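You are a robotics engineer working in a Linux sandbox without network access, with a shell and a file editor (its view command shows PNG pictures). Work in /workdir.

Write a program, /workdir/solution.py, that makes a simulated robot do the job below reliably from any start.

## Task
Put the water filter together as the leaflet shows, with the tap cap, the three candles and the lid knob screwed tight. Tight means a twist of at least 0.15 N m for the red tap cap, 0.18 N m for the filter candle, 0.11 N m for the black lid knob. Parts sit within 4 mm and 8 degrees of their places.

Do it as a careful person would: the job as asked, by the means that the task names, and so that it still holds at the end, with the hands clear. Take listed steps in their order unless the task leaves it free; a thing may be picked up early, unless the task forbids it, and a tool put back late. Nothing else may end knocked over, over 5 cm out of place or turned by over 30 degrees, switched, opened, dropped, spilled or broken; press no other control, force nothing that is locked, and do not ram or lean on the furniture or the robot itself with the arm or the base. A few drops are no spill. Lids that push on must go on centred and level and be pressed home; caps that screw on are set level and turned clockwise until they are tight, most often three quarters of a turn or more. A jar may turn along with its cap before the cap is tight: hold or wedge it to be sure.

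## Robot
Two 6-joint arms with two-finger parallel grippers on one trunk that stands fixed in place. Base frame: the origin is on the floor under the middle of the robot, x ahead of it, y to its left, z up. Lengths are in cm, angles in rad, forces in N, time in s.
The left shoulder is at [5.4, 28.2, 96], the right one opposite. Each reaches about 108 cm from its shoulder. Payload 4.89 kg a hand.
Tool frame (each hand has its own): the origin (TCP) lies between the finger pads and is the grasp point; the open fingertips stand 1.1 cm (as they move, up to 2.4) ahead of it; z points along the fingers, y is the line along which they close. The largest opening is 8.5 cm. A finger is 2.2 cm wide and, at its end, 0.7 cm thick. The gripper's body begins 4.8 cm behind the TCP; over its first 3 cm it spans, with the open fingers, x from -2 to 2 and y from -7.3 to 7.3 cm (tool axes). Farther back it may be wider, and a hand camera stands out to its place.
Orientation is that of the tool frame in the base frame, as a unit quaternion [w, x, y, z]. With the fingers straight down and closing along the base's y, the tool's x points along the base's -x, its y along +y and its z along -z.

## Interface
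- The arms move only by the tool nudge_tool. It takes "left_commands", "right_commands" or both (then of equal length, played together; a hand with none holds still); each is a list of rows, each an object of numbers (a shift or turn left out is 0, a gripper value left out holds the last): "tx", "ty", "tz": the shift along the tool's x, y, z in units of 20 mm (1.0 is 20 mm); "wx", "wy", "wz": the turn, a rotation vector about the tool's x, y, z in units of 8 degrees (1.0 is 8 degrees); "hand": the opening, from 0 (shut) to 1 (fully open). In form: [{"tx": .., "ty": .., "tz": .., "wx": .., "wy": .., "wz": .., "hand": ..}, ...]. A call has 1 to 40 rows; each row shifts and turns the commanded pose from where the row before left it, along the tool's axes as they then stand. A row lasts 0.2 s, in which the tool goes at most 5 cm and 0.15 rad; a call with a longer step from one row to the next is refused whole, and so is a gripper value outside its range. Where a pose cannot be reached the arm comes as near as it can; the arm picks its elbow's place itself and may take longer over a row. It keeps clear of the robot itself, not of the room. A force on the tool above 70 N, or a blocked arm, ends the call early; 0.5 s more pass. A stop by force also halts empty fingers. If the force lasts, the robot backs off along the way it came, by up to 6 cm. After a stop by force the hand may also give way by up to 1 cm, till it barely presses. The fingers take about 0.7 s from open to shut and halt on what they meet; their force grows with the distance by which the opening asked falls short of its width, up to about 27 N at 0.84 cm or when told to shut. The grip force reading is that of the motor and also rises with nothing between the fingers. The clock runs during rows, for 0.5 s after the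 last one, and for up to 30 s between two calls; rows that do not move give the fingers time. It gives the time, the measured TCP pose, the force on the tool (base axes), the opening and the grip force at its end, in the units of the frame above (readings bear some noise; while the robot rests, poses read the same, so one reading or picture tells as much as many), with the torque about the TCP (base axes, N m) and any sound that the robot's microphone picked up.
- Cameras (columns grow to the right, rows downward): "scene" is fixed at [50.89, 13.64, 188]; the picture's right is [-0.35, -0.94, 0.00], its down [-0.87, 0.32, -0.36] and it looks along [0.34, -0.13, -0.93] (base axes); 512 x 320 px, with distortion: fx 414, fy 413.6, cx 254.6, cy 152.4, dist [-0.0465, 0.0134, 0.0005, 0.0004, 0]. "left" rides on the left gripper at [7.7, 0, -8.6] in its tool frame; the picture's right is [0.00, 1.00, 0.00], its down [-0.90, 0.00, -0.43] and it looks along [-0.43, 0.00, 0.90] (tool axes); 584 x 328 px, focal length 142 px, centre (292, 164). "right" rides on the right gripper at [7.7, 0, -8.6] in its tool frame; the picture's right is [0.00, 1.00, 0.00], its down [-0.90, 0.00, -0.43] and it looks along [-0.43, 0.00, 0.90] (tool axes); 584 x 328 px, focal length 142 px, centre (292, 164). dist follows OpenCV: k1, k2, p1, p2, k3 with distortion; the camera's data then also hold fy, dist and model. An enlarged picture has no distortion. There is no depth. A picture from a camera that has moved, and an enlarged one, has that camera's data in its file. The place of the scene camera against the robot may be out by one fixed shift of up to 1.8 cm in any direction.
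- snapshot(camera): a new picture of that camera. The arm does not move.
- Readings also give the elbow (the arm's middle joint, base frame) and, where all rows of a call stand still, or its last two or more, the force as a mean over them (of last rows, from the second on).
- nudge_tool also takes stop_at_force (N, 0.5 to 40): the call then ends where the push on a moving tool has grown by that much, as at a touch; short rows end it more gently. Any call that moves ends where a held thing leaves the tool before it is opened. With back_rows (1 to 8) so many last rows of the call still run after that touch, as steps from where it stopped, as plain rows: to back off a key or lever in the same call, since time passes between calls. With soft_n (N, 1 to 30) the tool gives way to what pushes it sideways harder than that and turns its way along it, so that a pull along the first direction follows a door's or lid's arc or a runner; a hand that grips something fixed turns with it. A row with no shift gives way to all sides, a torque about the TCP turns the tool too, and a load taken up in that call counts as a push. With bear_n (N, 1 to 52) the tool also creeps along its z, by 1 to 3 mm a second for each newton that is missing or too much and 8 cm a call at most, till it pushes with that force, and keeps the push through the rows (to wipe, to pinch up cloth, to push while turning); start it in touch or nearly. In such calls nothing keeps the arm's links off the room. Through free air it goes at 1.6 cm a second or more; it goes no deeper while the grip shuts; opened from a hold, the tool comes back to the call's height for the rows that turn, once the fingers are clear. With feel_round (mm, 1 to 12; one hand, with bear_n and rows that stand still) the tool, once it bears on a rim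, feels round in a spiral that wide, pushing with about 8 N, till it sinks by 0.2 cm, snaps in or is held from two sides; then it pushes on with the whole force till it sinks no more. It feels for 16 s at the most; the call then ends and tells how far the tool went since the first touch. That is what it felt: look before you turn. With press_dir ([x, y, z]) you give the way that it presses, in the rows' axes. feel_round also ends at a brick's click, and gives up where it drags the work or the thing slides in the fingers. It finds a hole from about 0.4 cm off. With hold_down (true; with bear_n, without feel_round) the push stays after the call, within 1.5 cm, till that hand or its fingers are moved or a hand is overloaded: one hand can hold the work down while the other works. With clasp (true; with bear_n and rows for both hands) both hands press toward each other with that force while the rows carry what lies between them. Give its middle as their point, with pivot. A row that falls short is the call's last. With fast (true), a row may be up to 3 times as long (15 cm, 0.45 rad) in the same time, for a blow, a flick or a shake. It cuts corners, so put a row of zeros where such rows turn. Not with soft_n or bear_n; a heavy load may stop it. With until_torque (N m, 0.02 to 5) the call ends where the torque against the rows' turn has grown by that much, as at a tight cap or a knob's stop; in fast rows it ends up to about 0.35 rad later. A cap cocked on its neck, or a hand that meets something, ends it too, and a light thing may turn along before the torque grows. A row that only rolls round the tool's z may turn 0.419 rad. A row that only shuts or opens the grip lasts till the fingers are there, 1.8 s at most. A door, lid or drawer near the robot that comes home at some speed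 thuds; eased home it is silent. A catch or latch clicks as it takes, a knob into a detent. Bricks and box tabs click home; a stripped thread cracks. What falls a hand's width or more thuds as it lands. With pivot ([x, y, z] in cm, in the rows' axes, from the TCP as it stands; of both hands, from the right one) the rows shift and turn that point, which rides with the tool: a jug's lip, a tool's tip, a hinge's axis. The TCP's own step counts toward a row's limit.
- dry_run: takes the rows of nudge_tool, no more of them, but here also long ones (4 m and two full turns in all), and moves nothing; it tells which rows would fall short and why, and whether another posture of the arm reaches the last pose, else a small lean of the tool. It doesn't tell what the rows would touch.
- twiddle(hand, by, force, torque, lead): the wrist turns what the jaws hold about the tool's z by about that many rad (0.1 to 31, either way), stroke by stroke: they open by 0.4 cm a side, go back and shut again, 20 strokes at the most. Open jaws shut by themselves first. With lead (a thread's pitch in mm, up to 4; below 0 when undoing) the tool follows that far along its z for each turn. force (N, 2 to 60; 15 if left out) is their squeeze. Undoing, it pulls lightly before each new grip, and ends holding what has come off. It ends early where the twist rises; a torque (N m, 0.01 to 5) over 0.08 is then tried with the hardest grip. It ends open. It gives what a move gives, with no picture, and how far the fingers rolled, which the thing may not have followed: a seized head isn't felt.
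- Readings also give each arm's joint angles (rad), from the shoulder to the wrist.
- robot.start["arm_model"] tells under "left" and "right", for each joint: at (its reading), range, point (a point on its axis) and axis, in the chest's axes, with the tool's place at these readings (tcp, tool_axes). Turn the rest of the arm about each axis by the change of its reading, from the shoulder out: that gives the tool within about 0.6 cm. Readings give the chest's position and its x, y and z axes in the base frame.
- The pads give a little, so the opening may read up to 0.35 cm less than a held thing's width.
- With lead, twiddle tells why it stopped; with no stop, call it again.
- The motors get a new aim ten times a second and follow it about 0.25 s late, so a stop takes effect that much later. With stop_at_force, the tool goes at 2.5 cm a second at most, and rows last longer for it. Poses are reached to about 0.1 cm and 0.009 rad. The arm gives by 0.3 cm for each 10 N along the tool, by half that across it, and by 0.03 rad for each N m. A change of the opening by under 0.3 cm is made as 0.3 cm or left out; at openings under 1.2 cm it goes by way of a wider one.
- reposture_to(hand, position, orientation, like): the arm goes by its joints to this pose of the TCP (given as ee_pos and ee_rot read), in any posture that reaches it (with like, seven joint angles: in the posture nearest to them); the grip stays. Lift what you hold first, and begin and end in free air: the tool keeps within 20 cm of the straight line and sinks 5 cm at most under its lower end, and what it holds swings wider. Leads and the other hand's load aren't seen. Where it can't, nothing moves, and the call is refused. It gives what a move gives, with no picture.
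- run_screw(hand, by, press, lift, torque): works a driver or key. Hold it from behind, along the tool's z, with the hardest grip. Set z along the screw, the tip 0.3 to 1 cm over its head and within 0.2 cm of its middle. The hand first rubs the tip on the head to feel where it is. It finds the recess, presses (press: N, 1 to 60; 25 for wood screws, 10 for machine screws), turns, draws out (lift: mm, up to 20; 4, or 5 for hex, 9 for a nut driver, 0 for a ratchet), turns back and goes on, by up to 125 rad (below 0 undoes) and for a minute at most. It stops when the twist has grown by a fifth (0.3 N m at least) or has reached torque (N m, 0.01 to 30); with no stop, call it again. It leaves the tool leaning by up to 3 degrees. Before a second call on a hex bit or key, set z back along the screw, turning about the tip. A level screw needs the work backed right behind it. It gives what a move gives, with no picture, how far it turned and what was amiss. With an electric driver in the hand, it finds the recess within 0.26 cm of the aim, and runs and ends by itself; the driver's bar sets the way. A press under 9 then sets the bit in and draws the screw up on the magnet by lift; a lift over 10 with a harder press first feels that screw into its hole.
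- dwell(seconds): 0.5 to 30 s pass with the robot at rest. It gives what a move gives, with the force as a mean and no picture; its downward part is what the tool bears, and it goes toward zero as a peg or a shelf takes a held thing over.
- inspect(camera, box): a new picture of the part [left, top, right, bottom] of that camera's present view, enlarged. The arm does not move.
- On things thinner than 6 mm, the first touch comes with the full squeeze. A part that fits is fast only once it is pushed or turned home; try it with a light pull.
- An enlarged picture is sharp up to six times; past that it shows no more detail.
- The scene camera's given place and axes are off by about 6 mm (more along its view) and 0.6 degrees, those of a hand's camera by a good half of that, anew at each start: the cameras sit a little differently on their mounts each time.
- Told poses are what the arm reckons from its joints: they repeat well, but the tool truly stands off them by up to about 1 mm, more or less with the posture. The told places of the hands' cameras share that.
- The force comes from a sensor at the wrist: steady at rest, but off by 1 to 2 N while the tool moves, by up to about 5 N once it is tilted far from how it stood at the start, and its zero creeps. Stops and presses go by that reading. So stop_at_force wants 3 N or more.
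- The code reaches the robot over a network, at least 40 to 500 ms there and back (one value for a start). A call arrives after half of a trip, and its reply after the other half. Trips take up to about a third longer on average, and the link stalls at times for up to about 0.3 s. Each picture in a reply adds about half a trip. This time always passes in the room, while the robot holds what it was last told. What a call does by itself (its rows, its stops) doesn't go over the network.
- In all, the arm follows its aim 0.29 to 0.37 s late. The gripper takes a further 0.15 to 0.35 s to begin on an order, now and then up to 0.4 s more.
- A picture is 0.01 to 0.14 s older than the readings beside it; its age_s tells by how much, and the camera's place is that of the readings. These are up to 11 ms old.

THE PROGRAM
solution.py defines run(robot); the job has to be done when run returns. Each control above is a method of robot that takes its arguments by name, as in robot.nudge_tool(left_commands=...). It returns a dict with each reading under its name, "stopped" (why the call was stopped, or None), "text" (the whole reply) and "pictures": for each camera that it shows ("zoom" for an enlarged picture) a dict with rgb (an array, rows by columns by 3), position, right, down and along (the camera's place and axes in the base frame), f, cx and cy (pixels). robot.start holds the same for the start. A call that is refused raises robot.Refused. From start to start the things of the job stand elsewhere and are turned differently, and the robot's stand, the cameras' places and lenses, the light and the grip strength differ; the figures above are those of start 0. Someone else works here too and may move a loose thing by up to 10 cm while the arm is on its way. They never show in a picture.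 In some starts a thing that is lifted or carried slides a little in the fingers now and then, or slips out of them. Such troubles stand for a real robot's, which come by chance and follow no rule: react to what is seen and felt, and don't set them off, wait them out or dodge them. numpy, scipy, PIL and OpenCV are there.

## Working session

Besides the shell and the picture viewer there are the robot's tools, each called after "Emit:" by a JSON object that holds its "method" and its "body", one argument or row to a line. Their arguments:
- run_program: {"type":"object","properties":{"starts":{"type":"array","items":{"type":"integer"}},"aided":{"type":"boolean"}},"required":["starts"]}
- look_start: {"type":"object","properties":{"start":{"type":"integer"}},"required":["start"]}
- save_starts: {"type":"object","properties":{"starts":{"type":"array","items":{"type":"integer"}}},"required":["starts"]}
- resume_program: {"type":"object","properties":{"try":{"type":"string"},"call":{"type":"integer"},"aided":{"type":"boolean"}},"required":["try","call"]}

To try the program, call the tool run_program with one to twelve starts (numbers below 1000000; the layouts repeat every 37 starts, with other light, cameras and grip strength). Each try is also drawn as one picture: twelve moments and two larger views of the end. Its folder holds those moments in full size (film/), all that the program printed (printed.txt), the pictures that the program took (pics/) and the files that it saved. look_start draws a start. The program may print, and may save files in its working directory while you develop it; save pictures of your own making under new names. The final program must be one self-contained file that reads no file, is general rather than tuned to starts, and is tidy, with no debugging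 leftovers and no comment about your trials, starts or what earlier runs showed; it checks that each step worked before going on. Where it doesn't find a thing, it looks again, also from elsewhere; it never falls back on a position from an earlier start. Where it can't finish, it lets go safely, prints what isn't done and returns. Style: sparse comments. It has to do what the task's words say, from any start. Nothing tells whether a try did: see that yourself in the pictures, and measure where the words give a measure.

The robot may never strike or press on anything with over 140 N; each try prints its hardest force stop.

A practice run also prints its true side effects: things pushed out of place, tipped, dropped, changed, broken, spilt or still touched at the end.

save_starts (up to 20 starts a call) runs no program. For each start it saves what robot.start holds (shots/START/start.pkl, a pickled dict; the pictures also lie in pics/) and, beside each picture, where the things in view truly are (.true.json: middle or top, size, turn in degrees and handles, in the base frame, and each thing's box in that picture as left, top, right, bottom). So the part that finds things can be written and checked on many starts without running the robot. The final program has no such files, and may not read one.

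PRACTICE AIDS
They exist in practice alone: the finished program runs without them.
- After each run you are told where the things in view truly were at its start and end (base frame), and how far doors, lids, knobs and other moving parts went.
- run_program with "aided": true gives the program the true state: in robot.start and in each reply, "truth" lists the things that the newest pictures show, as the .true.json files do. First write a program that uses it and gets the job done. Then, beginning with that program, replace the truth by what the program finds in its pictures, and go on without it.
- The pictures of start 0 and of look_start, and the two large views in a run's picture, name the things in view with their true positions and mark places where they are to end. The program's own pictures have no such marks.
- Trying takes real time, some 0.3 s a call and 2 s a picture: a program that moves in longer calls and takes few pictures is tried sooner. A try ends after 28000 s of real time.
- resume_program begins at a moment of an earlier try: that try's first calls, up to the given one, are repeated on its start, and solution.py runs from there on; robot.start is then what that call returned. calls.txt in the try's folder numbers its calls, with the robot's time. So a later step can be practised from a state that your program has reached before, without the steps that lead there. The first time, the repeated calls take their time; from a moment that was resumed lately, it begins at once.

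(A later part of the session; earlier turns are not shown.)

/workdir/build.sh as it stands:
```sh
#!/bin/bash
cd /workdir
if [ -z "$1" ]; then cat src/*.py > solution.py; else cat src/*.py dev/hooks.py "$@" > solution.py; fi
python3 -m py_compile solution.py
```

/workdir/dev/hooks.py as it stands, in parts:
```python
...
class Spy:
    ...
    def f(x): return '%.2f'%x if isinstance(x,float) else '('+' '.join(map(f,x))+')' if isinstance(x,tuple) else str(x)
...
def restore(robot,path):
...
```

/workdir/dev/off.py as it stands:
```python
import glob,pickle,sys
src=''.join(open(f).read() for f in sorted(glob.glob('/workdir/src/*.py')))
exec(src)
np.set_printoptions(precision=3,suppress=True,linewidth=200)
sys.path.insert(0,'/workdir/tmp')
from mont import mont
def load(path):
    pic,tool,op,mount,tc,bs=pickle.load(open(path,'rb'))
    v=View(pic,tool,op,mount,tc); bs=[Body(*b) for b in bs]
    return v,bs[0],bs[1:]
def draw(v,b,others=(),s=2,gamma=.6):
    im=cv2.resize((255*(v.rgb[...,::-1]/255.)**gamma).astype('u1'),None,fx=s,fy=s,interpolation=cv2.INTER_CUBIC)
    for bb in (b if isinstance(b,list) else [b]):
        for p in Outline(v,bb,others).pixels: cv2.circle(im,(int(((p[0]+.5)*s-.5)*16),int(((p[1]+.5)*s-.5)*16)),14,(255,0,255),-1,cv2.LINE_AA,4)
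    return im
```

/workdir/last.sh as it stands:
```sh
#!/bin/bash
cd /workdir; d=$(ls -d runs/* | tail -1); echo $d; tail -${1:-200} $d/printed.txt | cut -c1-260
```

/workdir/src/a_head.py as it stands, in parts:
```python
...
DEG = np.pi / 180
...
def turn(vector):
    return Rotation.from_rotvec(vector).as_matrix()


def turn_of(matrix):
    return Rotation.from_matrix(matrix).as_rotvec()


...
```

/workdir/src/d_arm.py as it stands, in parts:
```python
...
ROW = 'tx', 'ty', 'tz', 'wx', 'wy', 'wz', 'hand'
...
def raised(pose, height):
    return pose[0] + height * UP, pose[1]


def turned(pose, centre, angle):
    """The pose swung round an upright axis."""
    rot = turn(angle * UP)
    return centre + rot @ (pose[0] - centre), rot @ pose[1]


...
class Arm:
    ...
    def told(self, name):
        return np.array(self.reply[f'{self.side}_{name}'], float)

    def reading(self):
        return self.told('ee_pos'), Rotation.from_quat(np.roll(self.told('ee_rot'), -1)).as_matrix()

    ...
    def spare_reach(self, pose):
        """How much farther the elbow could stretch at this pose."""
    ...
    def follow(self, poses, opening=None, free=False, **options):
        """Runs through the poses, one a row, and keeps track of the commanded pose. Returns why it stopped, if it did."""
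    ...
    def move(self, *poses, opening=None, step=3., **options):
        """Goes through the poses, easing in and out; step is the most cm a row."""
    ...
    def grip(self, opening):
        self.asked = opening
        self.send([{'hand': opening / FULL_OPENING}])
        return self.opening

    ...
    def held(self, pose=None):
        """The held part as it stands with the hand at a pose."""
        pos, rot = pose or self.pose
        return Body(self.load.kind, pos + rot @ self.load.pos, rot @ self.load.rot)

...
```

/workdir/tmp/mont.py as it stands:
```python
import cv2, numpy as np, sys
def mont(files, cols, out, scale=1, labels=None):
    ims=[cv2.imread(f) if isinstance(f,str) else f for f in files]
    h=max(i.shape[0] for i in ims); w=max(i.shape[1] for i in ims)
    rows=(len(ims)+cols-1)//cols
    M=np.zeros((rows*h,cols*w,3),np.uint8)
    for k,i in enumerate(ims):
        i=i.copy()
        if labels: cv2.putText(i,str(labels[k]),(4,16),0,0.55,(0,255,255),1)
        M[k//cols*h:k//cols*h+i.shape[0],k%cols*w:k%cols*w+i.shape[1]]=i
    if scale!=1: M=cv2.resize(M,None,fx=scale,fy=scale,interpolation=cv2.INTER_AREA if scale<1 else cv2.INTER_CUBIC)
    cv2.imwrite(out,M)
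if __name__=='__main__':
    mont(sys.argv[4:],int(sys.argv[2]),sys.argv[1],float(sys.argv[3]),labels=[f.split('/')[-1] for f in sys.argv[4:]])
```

```bash
cd /workdir && ./last.sh | head -24
```

```text
runs/023_start0
start [ 87.78  -2.52 101.63] ('l lid', [87.8, -2.5, 99.7], -97.0, 0) (' knob', [87.8, -2.5, 102.9], -20.0, 1)
0 90 [ 0.1 -0.5  0. ] False [ 87.75  -2.59 101.4 ] ('l lid', [87.8, -2.6, 99.7], -97.0, 0) (' knob', [87.8, -2.6, 102.2], -109.0, 0)
1 90 [-0.5 -0.4  2.6] False [ 87.77  -2.66 101.33] ('l lid', [87.7, -2.7, 99.7], -98.0, 0) (' knob', [87.7, -2.7, 102.1], 161.0, 0)
2 90 [1.2 0.2 2.6] False [ 87.85  -2.74 101.37] ('l lid', [87.8, -2.8, 99.7], -98.0, 0) (' knob', [87.8, -2.8, 102.1], 71.0, 0)
3 90 [-0.7 -0.5  2.7] False [ 87.86  -2.82 101.35] ('l lid', [87.8, -2.8, 99.7], -98.0, 0) (' knob', [87.8, -2.8, 102.1], -19.0, 0)
4 89 [0.7 2.7 3.3] False [ 87.88  -2.86 101.53] ('l lid', [87.8, -2.8, 99.7], -98.0, 0) (' knob', [87.8, -2.8, 102.1], -108.0, 0)
5 90 [-1.9  2.2  3. ] False [ 87.92  -2.9  101.5 ] ('l lid', [87.9, -2.9, 99.7], -98.0, 0) (' knob', [87.9, -2.9, 102.0], 161.0, 0)
6 89 [-1.5  3.   3.3] False [ 87.97  -2.98 101.48] ('l lid', [87.9, -2.9, 99.7], -98.0, 0) (' knob', [87.9, -2.9, 102.0], 72.0, 0)
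7 90 [-2.1  3.6  4.7] False [ 87.93  -2.97 101.45] ('l lid', [88.0, -2.9, 99.7], -98.0, 0) (' knob', [88.0, -2.9, 102.0], -18.0, 0)
8 89 [-2.9  3.7  4.8] False [ 87.91  -3.01 101.51] ('l lid', [88.0, -2.9, 99.7], -98.0, 0) (' knob', [88.0, -2.9, 101.9], -108.0, 0)
9 89 [-2.9  4.9  5.2] False [ 87.9   -2.92 101.43] ('l lid', [88.0, -2.9, 99.7], -98.0, 0) (' knob', [88.0, -2.9, 101.9], 163.0, 0)
10 89 [-2.5  3.9  4.5] False [ 87.92  -3.02 101.47] ('l lid', [88.0, -2.9, 99.7], -98.0, 0) (' knob', [88.0, -2.9, 101.9], 73.0, 0)
11 89 [-3.1  4.5  4.5] False [ 87.93  -3.09 101.47] ('l lid', [88.0, -2.9, 99.7], -98.0, 0) (' knob', [88.0, -2.9, 101.8], -18.0, 0)
12 89 [-2.7  5.   5.9] False [ 88.04  -3.34 101.43] ('l lid', [87.9, -3.0, 99.7], -97.0, 0) (' knob', [87.9, -3.0, 101.8], -81.0, 0)
13 89 [-3.8  5.2  6.8] False [ 88.01  -3.26 101.5 ] ('l lid', [88.0, -3.0, 99.7], -96.0, 0) (' knob', [88.0, -3.0, 101.8], -129.0, 0)
14 89 [-3.8  4.8  7.9] False [ 88.04  -3.41 101.49] ('l lid', [87.9, -3.0, 99.7], -95.0, 0) (' knob', [87.9, -3.0, 101.8], -158.0, 0)
15 89 [-4.3  5.6  9.2] False [ 88.17  -3.52 101.5 ] ('l lid', [87.7, -2.9, 99.7], -94.0, 0) (' knob', [87.7, -2.9, 101.8], 172.0, 0)
16 89 [-2.3  4.9  8.2] False [ 88.2   -3.67 101.42] ('l lid', [88.4, -3.5, 100.0], -94.0, 3) (' knob', [88.5, -3.6, 102.1], 146.0, 3)
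17 89 [-3.1  2.   6.3] False [ 88.22  -3.84 101.22] ('l lid', [88.3, -3.7, 100.1], -94.0, 3) (' knob', [88.4, -3.9, 102.1], 55.0, 3)
18 89 [-0.8  1.6  3.3] False [ 88.36  -3.94 101.15] ('l lid', [88.3, -3.9, 100.1], -94.0, 3) (' knob', [88.4, -4.0, 102.1], -34.0, 3)
19 89 [ 0.3 -0.1  3.8] False [ 88.43  -4.02 100.85] ('l lid', [88.3, -3.9, 100.1], -116.0, 3) (' knob', [88.4, -4.0, 102.1], -125.0, 3)
20 89 [0.1 1.5 5.3] False [ 88.46  -4.07 101.08] ('l lid', [88.5, -4.0, 100.1], 160.0, 4) (' knob', [88.5, -4.1, 102.1], 148.0, 4)
21 64 [-1.2  0.1  0.6] True [ 88.51  -4.15 101.05] ('l lid', [88.5, -4.0, 100.1], 95.0, 4) (' knob', [88.6, -4.1, 102.1], 83.0, 4)
```

```bash
cd /workdir && cat > dev/x2.py <<'E'
def run(robot):
    robot=Spy(robot); job=restore(robot,'/workdir/runs/022_start0/state_knobtouch.pkl')
    arm=job.right
    def err(): 
        p,r=arm.reading(); return '%s %s'%(p-arm.aim[0],turn_of(r@arm.aim[1].T)/DEG)
    def loop(n,grip,depth):
        start,centre=arm.commanded,arm.held(arm.commanded).pos
        pose=lambda a,d=0: raised(turned(start,centre,-a),-d)
        for k in range(n):
            o={'until_torque':.25} if k>=n//2 else {}
            arm.follow([pose(a,depth) for a in np.arange(0,91,6)*DEG],**o); e=[err()]
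            if grip: arm.grip(4.1); e.append(err())
            arm.move(*[pose(a) for a in np.linspace(90*DEG,0,5)[1:]]); e.append(err())
            if grip: arm.grip(0); e.append(err())
            print(k,' | '.join(e))
        print('spare',arm.spare_reach(start),arm.spare_reach(pose(90*DEG)),arm.told('joint angles'))
    p=arm.commanded
    arm.move(raised(p,2)); loop(6,False,.24)
    arm.move(p); loop(6,True,.24)
    print(arm.reply['text'])
E
./build.sh dev/x2.py
```

```text
(no output)
```

Emit:
{"method": "resume_program", "body": {
  "try": "022_start0",
  "call": 783
}}

```text
start 0: the program ran to its end; ended at 1903 s after 39 calls; force stops 0; side effects: wf knob is still touched; picture: runs/024_start0/film.png
truly, at the start (base frame, cm): steel lower tank middle [85.5, -2.3, 80.2], turned -93.0 degrees; orange valve pin middle [68.8, -12.5, 75.7], turned -77.0 degrees; mineral cartridge middle [70.5, -31.2, 77.4], turned -113.0 degrees; candle plate middle [93.1, 17.5, 75.6], turned -85.0 degrees; black washer middle [105.7, 37.7, 75.5], turned -69.0 degrees; black washer middle [99.6, 35.4, 75.5], turned -69.0 degrees; black washer middle [93.5, 33.1, 75.5], turned -69.0 degrees; yellow sealing ring middle [73.3, 41.2, 74.4], turned -98.0 degrees; clear upper tank middle [75.5, -43.8, 79.0], turned -91.0 degrees; blue sieve middle [95.6, -20.2, 74.9], turned -90.0 degrees; steel lid middle [70.0, 17.1, 76.1], turned -87.0 degrees; red tap cap middle [66.9, -21.1, 75.5], turned -102.0 degrees; filter candle middle [73.8, -15.4, 77.6], turned -83.0 degrees; filter candle middle [82.9, -22.4, 77.6], turned -122.0 degrees; filter candle middle [75.5, -23.9, 77.6], turned -96.0 degrees; black lid knob middle [80.1, -32.7, 75.2],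 turned -90.0 degrees
truly, at the end (base frame, cm): steel lower tank middle [85.2, -2.4, 80.2], turned -91.0 degrees; candle plate middle [87.7, -2.6, 87.3], turned -97.0 degrees; yellow sealing ring middle [87.7, -2.7, 87.5], turned 161.0 degrees; clear upper tank middle [87.8, -2.8, 93.0], turned -91.0 degrees; blue sieve middle [88.0, -2.9, 97.5], turned -76.0 degrees; steel lid middle [88.1, -3.1, 99.8], turned -92.0 degrees; red tap cap middle [75.8, -2.3, 81.0], turned -77.0 degrees; filter candle middle [85.4, -5.8, 91.1], turned -71.0 degrees; filter candle middle [86.2, 1.1, 91.1], turned -41.0 degrees; black lid knob middle [88.1, -3.1, 102.2], turned -105.0 degrees
0 [-0.01 -0.04  0.05] [-0.35  0.06  0.04] | [ 0.08 -0.04  0.02] [0.16 0.22 0.14]
1 [ 0.06 -0.08  0.  ] [-0.26  0.18  0.29] | [ 0.1  -0.15  0.  ] [ 0.19 -0.06  0.26]
2 [ 0.09 -0.21 -0.02] [-0.19  0.28  0.07] | [ 0.15 -0.21  0.  ] [0.16 0.22 0.14]
3 [ 0.14 -0.32 -0.02] [0.12 0.22 0.24] | [ 0.19 -0.33  0.02] [0.14 0.21 0.23]
4 [ 0.21 -0.38  0.04] [ 0.38 -0.06  0.42] | [ 0.19 -0.43  0.09] [0.31 0.16 0.3 ]
5 [ 0.19 -0.54  0.03] [0.41 0.05 0.42] | [ 0.22 -0.55  0.04] [0.37 0.07 0.29]
spare 2.086336002459433 1.3278587592706401 [ 0.21  0.96  0.    0.45  1.62  1.26 -0.94]
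0 [ 0.11 -0.58  0.4 ] [0.41 0.05 0.42] | [ 0.12 -0.58  0.4 ] [0.47 0.26 0.3 ] | [ 0.23 -0.62  0.06] [0.32 0.19 0.15] | [ 0.17 -0.66  0.33] [0.47 0.16 0.15]
1 [-0.04 -0.42  0.82] [0.88 0.2  0.62] | [-0.08 -0.46  0.96] [0.67 0.22 0.45] | [ 0.3  -0.73 -0.01] [0.47 0.13 0.31] | [ 0.2  -0.72  0.11] [0.5  0.28 0.34]
2 [-0.02 -0.47  0.61] [1.06 0.28 0.99] | [-0.06 -0.46  0.59] [1.06 0.3  1.01] | [ 0.31 -0.8   0.08] [0.63 0.12 0.16] | [ 0.28 -0.77  0.09] [0.63 0.12 0.16]
3 [ 0.1  -0.6   0.35] [ 0.79 -0.01  0.85] | [ 0.04 -0.54  0.38] [ 0.79 -0.01  0.85] | [ 0.29 -0.88  0.01] [0.5  0.28 0.34] | [ 0.24 -0.8   0.09] [0.57 0.22 0.17]
4 [ 0.17 -0.65  0.45] [1.43 0.09 0.72] | [ 0.06 -0.47  0.44] [1.19 0.14 0.79] | [ 0.34 -1.01  0.05] [0.55 0.05 0.2 ] | [ 0.25 -0.91  0.14] [0.81 0.22 0.35]
5 [ 0.17 -0.74  0.49] [1.45 0.2  0.72] | [ 0.05 -0.55  0.55] [1.56 0.29 0.85] | [ 0.35 -1.04  0.07] [0.8  0.16 0.66] | [ 0.27 -0.98  0.17] [0.93 0.41 0.55]
spare 2.842703420348215 2.0654514554528163 [ 0.2   0.94  0.    0.53  1.68  1.25 -0.95]
clock: 1902.8
left_ee_pos: [52.09, 35.75, 107.73]
left_ee_rot: [0.001, 0.002, 1.0, -0.001]
left_contact_force: [0.4, -0.4, 0.9]
left_mean force: [0.29, -0.19, 0.71]
left_ft_torque: [0.07, 0.05, 0.01]
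left_opening: 3.44
left_finger_force: 0.1
left_joint angles: [-0.159, -0.098, 0.0, 1.833, 1.735, 1.567, -0.162]
left_elbow: [2.02, 40.58, 138.29]
right_ee_pos: [87.87, -3.82, 104.79]
right_ee_rot: [0.153, -0.547, 0.816, 0.109]
right_contact_force: [-1.4, 1.6, -0.3]
right_mean force: [-1.23, 1.72, -0.4]
right_ft_torque: [0.09, 0.11, 0.03]
right_opening: 3.15
right_finger_force: 27.0
right_joint angles: [0.202, 0.941, 0.0, 0.525, 1.676, 1.253, -0.946]
right_elbow: [39.5, -34.39, 121.1]
right joints allow a turn about the tool's z of: [4.014, -2.094]
chest position: [0.0, 0.01, 96.0]
chest axes: [[1.0, 0.0, 0.0001], [0.0, 1.0, 0.0], [-0.0001, 0.0, 1.0]]
```

```bash
cd /workdir && cat > tmp/t.py <<'E'
exec(open('/workdir/dev/off.py').read())
d,arms,n=pickle.load(open('runs/022_start0/state_knobtouch.pkl','rb'))
a=arms['right']; start=a['aim']; L=a['load']; centre=start[0]+start[1]@L['pos']
print(L['pos'],start[0]-centre)
class R:
    pass
rows=[]
arm=Arm.__new__(Arm); arm.aim=start; arm.offset=np.zeros(3); arm.asked=0; 
def send(r,**o): rows.extend(r)
arm.send=send; arm.reading=lambda: arm.aim
pose=lambda a,d=0: raised(turned(start,centre,-a),-d)
arm.follow([pose(a,.24) for a in np.arange(0,91,6)*DEG]); arm.move(*[pose(a) for a in np.linspace(90*DEG,0,5)[1:]])
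M=np.array([[r[k] for k in ROW[:6]] for r in rows]); print(M[[0,1,2,16,17,18,20,-3,-2,-1]],len(M))
def sim(M,mode):
    p,r=start
    for m in M:
        t,w=m[:3]*2,m[3:]*8*DEG
        p=p+r@turn(w*mode)@t; r=r@turn(w)
    return p-start[0],turn_of(r@start[1].T)/DEG
for mode in (0,.5,1): print(mode,sim(M,mode))
for k in (2,3): print('round',k,sim(np.round(M,k),0))
for z in (.005,.01,.02): print('dead',z,sim(M*(abs(M)>z),0))
E
python3 tmp/t.py
```

```text
[0.746 0.027 2.852] [-0.106 -0.305  2.93 ]
[[ 0.043  0.     0.112  0.     0.     0.   ]
 [ 0.     0.017 -0.     0.268  0.002  0.7  ]
 [ 0.     0.017 -0.     0.268  0.002  0.7  ]
 [-0.008 -0.009 -0.015 -0.144 -0.001 -0.375]
 [-0.016 -0.018 -0.031 -0.287 -0.002 -0.75 ]
 [-0.014 -0.018 -0.031 -0.287 -0.002 -0.75 ]
 [-0.004 -0.017  0.002 -0.287 -0.002 -0.75 ]
 [-0.    -0.013  0.    -0.215 -0.001 -0.563]
 [ 0.    -0.009 -0.    -0.144 -0.001 -0.375]
 [ 0.    -0.004 -0.    -0.072 -0.    -0.188]] 32
0 (array([0., 0., 0.]), array([-0.,  0., -0.]))
0.5 (array([0.043, 0.021, 0.   ]), array([-0.,  0., -0.]))
1 (array([0.087, 0.041, 0.   ]), array([-0.,  0., -0.]))
round 2 (array([-0.067,  0.021,  0.007]), array([-0.006, -0.003,  0.075]))
round 3 (array([ 0.003,  0.004, -0.003]), array([-0.021,  0.011,  0.005]))
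dead 0.005 (array([-0.042, -0.011, -0.   ]), array([-0.,  0.,  0.]))
dead 0.01 (array([-0.065,  0.019, -0.006]), array([-0.,  0.,  0.]))
dead 0.02 (array([-0.065,  0.015, -0.064]), array([-0.,  0.,  0.]))
```

```bash
cd /workdir && cat > dev/x2.py <<'E'
def run(robot):
    robot=Spy(robot); job=restore(robot,'/workdir/runs/022_start0/state_knobtouch.pkl')
    arm=job.right
    def err(): 
        p,r=arm.reading(); return np.r_[p-arm.aim[0],turn_of(r@arm.aim[1].T)/DEG]
    def test(name,f,n=6):
        f(); e=err()
        for k in range(n): f()
        print(name,(err()-e)/n*10)
        arm.aim=arm.reading()
    p=arm.commanded
    for shift in ((0,0,2),(-14,-6,2)):
        arm.move((p[0]+shift,p[1]))
        start,centre=arm.commanded,arm.held(arm.commanded).pos
        pose=lambda a,d=0: raised(turned(start,centre,-a*DEG),-d)
        F=[pose(a) for a in np.arange(6,91,6)]; B=[pose(a) for a in np.arange(84,-1,-6)]
        test('one call',lambda:arm.follow(F+B))
        test('two calls',lambda:(arm.follow(F),arm.follow(B)))
        test('two calls rest',lambda:(arm.follow(F+F[-1:]*3),arm.follow(B+B[-1:]*3)))
        test('ease back',lambda:(arm.follow(F),arm.move(*[pose(a) for a in np.linspace(90,0,5)[1:]])))
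        test('depth',lambda:(arm.follow([pose(a,.24) for a in np.arange(0,91,6)]),arm.follow(B)))
        test('still',lambda:arm.follow([arm.commanded]*2))
E
./build.sh dev/x2.py
```

```text
(no output)
```

Emit:
{"method": "resume_program", "body": {
  "try": "022_start0",
  "call": 783
}}

```text
start 0: the program ran to its end; ended at 2372 s after 143 calls; force stops 0; side effects: wf knob is still touched; picture: runs/025_start0/film.png
truly, at the start (base frame, cm): steel lower tank middle [85.5, -2.3, 80.2], turned -93.0 degrees; orange valve pin middle [68.8, -12.5, 75.7], turned -77.0 degrees; mineral cartridge middle [70.5, -31.2, 77.4], turned -113.0 degrees; candle plate middle [93.1, 17.5, 75.6], turned -85.0 degrees; black washer middle [105.7, 37.7, 75.5], turned -69.0 degrees; black washer middle [99.6, 35.4, 75.5], turned -69.0 degrees; black washer middle [93.5, 33.1, 75.5], turned -69.0 degrees; yellow sealing ring middle [73.3, 41.2, 74.4], turned -98.0 degrees; clear upper tank middle [75.5, -43.8, 79.0], turned -91.0 degrees; blue sieve middle [95.6, -20.2, 74.9], turned -90.0 degrees; steel lid middle [70.0, 17.1, 76.1], turned -87.0 degrees; red tap cap middle [66.9, -21.1, 75.5], turned -102.0 degrees; filter candle middle [73.8, -15.4, 77.6], turned -83.0 degrees; filter candle middle [82.9, -22.4, 77.6], turned -122.0 degrees; filter candle middle [75.5, -23.9, 77.6], turned -96.0 degrees; black lid knob middle [80.1, -32.7, 75.2], turned -90.0 degrees
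truly, at the end (base frame, cm): steel lower tank middle [85.1, -2.4, 80.2], turned -91.0 degrees; candle plate middle [87.7, -2.5, 87.3], turned -97.0 degrees; yellow sealing ring middle [87.6, -2.5, 87.4], turned 161.0 degrees; clear upper tank middle [87.7, -2.5, 92.9], turned -92.0 degrees; blue sieve middle [87.7, -2.6, 97.4], turned -79.0 degrees; steel lid middle [87.8, -2.5, 99.7], turned -97.0 degrees; red tap cap middle [75.7, -2.3, 81.0], turned -77.0 degrees; filter candle middle [91.7, -3.0, 91.1], turned -38.0 degrees; filter candle middle [85.3, -5.7, 91.1], turned -72.0 degrees; filter candle middle [86.2, 1.2, 91.1], turned -41.0 degrees; black lid knob middle [73.4, -8.8, 104.8], turned -19.0 degrees
one call [-0.32 -0.22 -0.05  0.01  0.05 -0.26]
two calls [-0.35 -0.1  -0.15  0.17  0.15 -0.23]
two calls rest [-0.4  -0.17 -0.05  0.31  0.21  0.06]
ease back [ 0.27 -0.98  0.23  0.77  0.47  0.41]
depth [-0.32 -0.1  -0.02 -0.46 -0.26 -0.35]
still [ 0.  0.  0.  0. -0. -0.]
one call [-0.4  -0.25  0.05  0.43  0.1  -0.22]
two calls [-0.32 -0.18  0.03 -0.1  -0.52 -0.1 ]
two calls rest [-0.47 -0.18 -0.02  0.19  0.12 -0.13]
ease back [ 0.2  -0.85  0.15  0.68 -0.13  0.67]
depth [-0.42 -0.32 -0.03  0.14  0.69  0.66]
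still [ 0.  0.  0. -0.  0.  0.]
```

```bash
cd /workdir && cat >> tmp/t.py <<'E'
print('----')
def get(f):
    rows.clear(); arm.aim=start; f(); return np.array([[r[k] for k in ROW[:6]] for r in rows])
P=lambda a,d=0: pose(a*DEG,d)
F=[P(a) for a in np.arange(6,91,6)]; B=[P(a) for a in np.arange(84,-1,-6)]
Ms=[get(lambda:arm.follow(F+B)),get(lambda:(arm.follow(F),arm.move(*[P(a) for a in np.linspace(90,0,5)[1:]]))),M]
obs=np.array([[-.037,-.02,0],[.024,-.092,.02],[.035,-.095,0.005]]); obr=np.array([[.0,0,-.01],[.07,.02,.05],[.05,0,.04]])
res=[]
for q in np.r_[np.arange(.001,.03,.00005),1/255,2/255,1/127,1/128]:
    for name,f in (('round',np.round),('trunc',np.trunc)):
        e=np.array([sim(np.c_[f(m[:,:3]/q)*q,m[:,3:]],0)[0] for m in Ms]); res.append((abs(e-obs).max(),name,q,e.ravel()))
for r in sorted(res,key=lambda r:r[0])[:8]: print(r)
res=[]
for q in np.r_[np.arange(.001,.03,.00005),1/255,2/255,1/127,1/128]:
    e=np.array([sim(np.c_[m[:,:3],np.round(m[:,3:]/q)*q],0)[1] for m in Ms]); res.append((abs(e-obr).max(),q,e.ravel()))
for r in sorted(res,key=lambda r:r[0])[:5]: print(r)
E
python3 tmp/t.py | sed -n '/----/,$p'
```

```text
----
(np.float64(0.00896742769117262), 'round', np.float64(0.004899999999999993), array([-0.038, -0.016,  0.   ,  0.025, -0.1  ,  0.014,  0.03 , -0.104,  0.005]))
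(np.float64(0.009088921344502982), 'round', np.float64(0.004999999999999993), array([-0.039, -0.016,  0.   ,  0.019, -0.085,  0.015,  0.026, -0.093,  0.005]))
(np.float64(0.009722711083703123), 'round', np.float64(0.0070499999999999894), array([-0.037, -0.015,  0.   ,  0.017, -0.102,  0.01 ,  0.035, -0.105,  0.002]))
(np.float64(0.010462276085122485), 'round', np.float64(0.0049499999999999935), array([-0.039, -0.016,  0.   ,  0.026, -0.101,  0.014,  0.034, -0.105, -0.004]))
(np.float64(0.01575925749729415), 'round', np.float64(0.007099999999999989), array([-0.037, -0.015,  0.   ,  0.016, -0.076,  0.01 ,  0.033, -0.079,  0.002]))
(np.float64(0.01587474323191975), 'round', np.float64(0.004849999999999993), array([-0.038, -0.016,  0.   ,  0.04 , -0.091,  0.021,  0.045, -0.095,  0.012]))
(np.float64(0.022237024361546703), 'round', np.float64(0.00699999999999999), array([-0.037, -0.015,  0.   ,  0.022, -0.114,  0.01 ,  0.039, -0.117,  0.002]))
(np.float64(0.02864193709170934), 'trunc', np.float64(0.004249999999999994), array([-0.033, -0.014,  0.   ,  0.007, -0.087,  0.006,  0.006, -0.088, -0.013]))
(np.float64(0.024703887056510623), np.float64(0.0017999999999999986), array([ 0.   ,  0.   , -0.   ,  0.045,  0.021,  0.053,  0.045,  0.021,  0.053]))
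(np.float64(0.024822435756859364), np.float64(0.0012499999999999996), array([ 0.   , -0.   ,  0.   ,  0.073,  0.025,  0.032,  0.073,  0.025,  0.032]))
(np.float64(0.03333478515906725), np.float64(0.0013999999999999993), array([ 0.   ,  0.   , -0.   ,  0.037,  0.017,  0.066,  0.037,  0.017,  0.066]))
(np.float64(0.035970131799121), np.float64(0.00105), array([ 0.   , -0.   ,  0.   ,  0.045,  0.036,  0.061,  0.045,  0.036,  0.061]))
(np.float64(0.05296167090766569), np.float64(0.0019999999999999983), array([-0.   ,  0.   ,  0.   ,  0.061,  0.053,  0.049,  0.061,  0.053,  0.049]))
```

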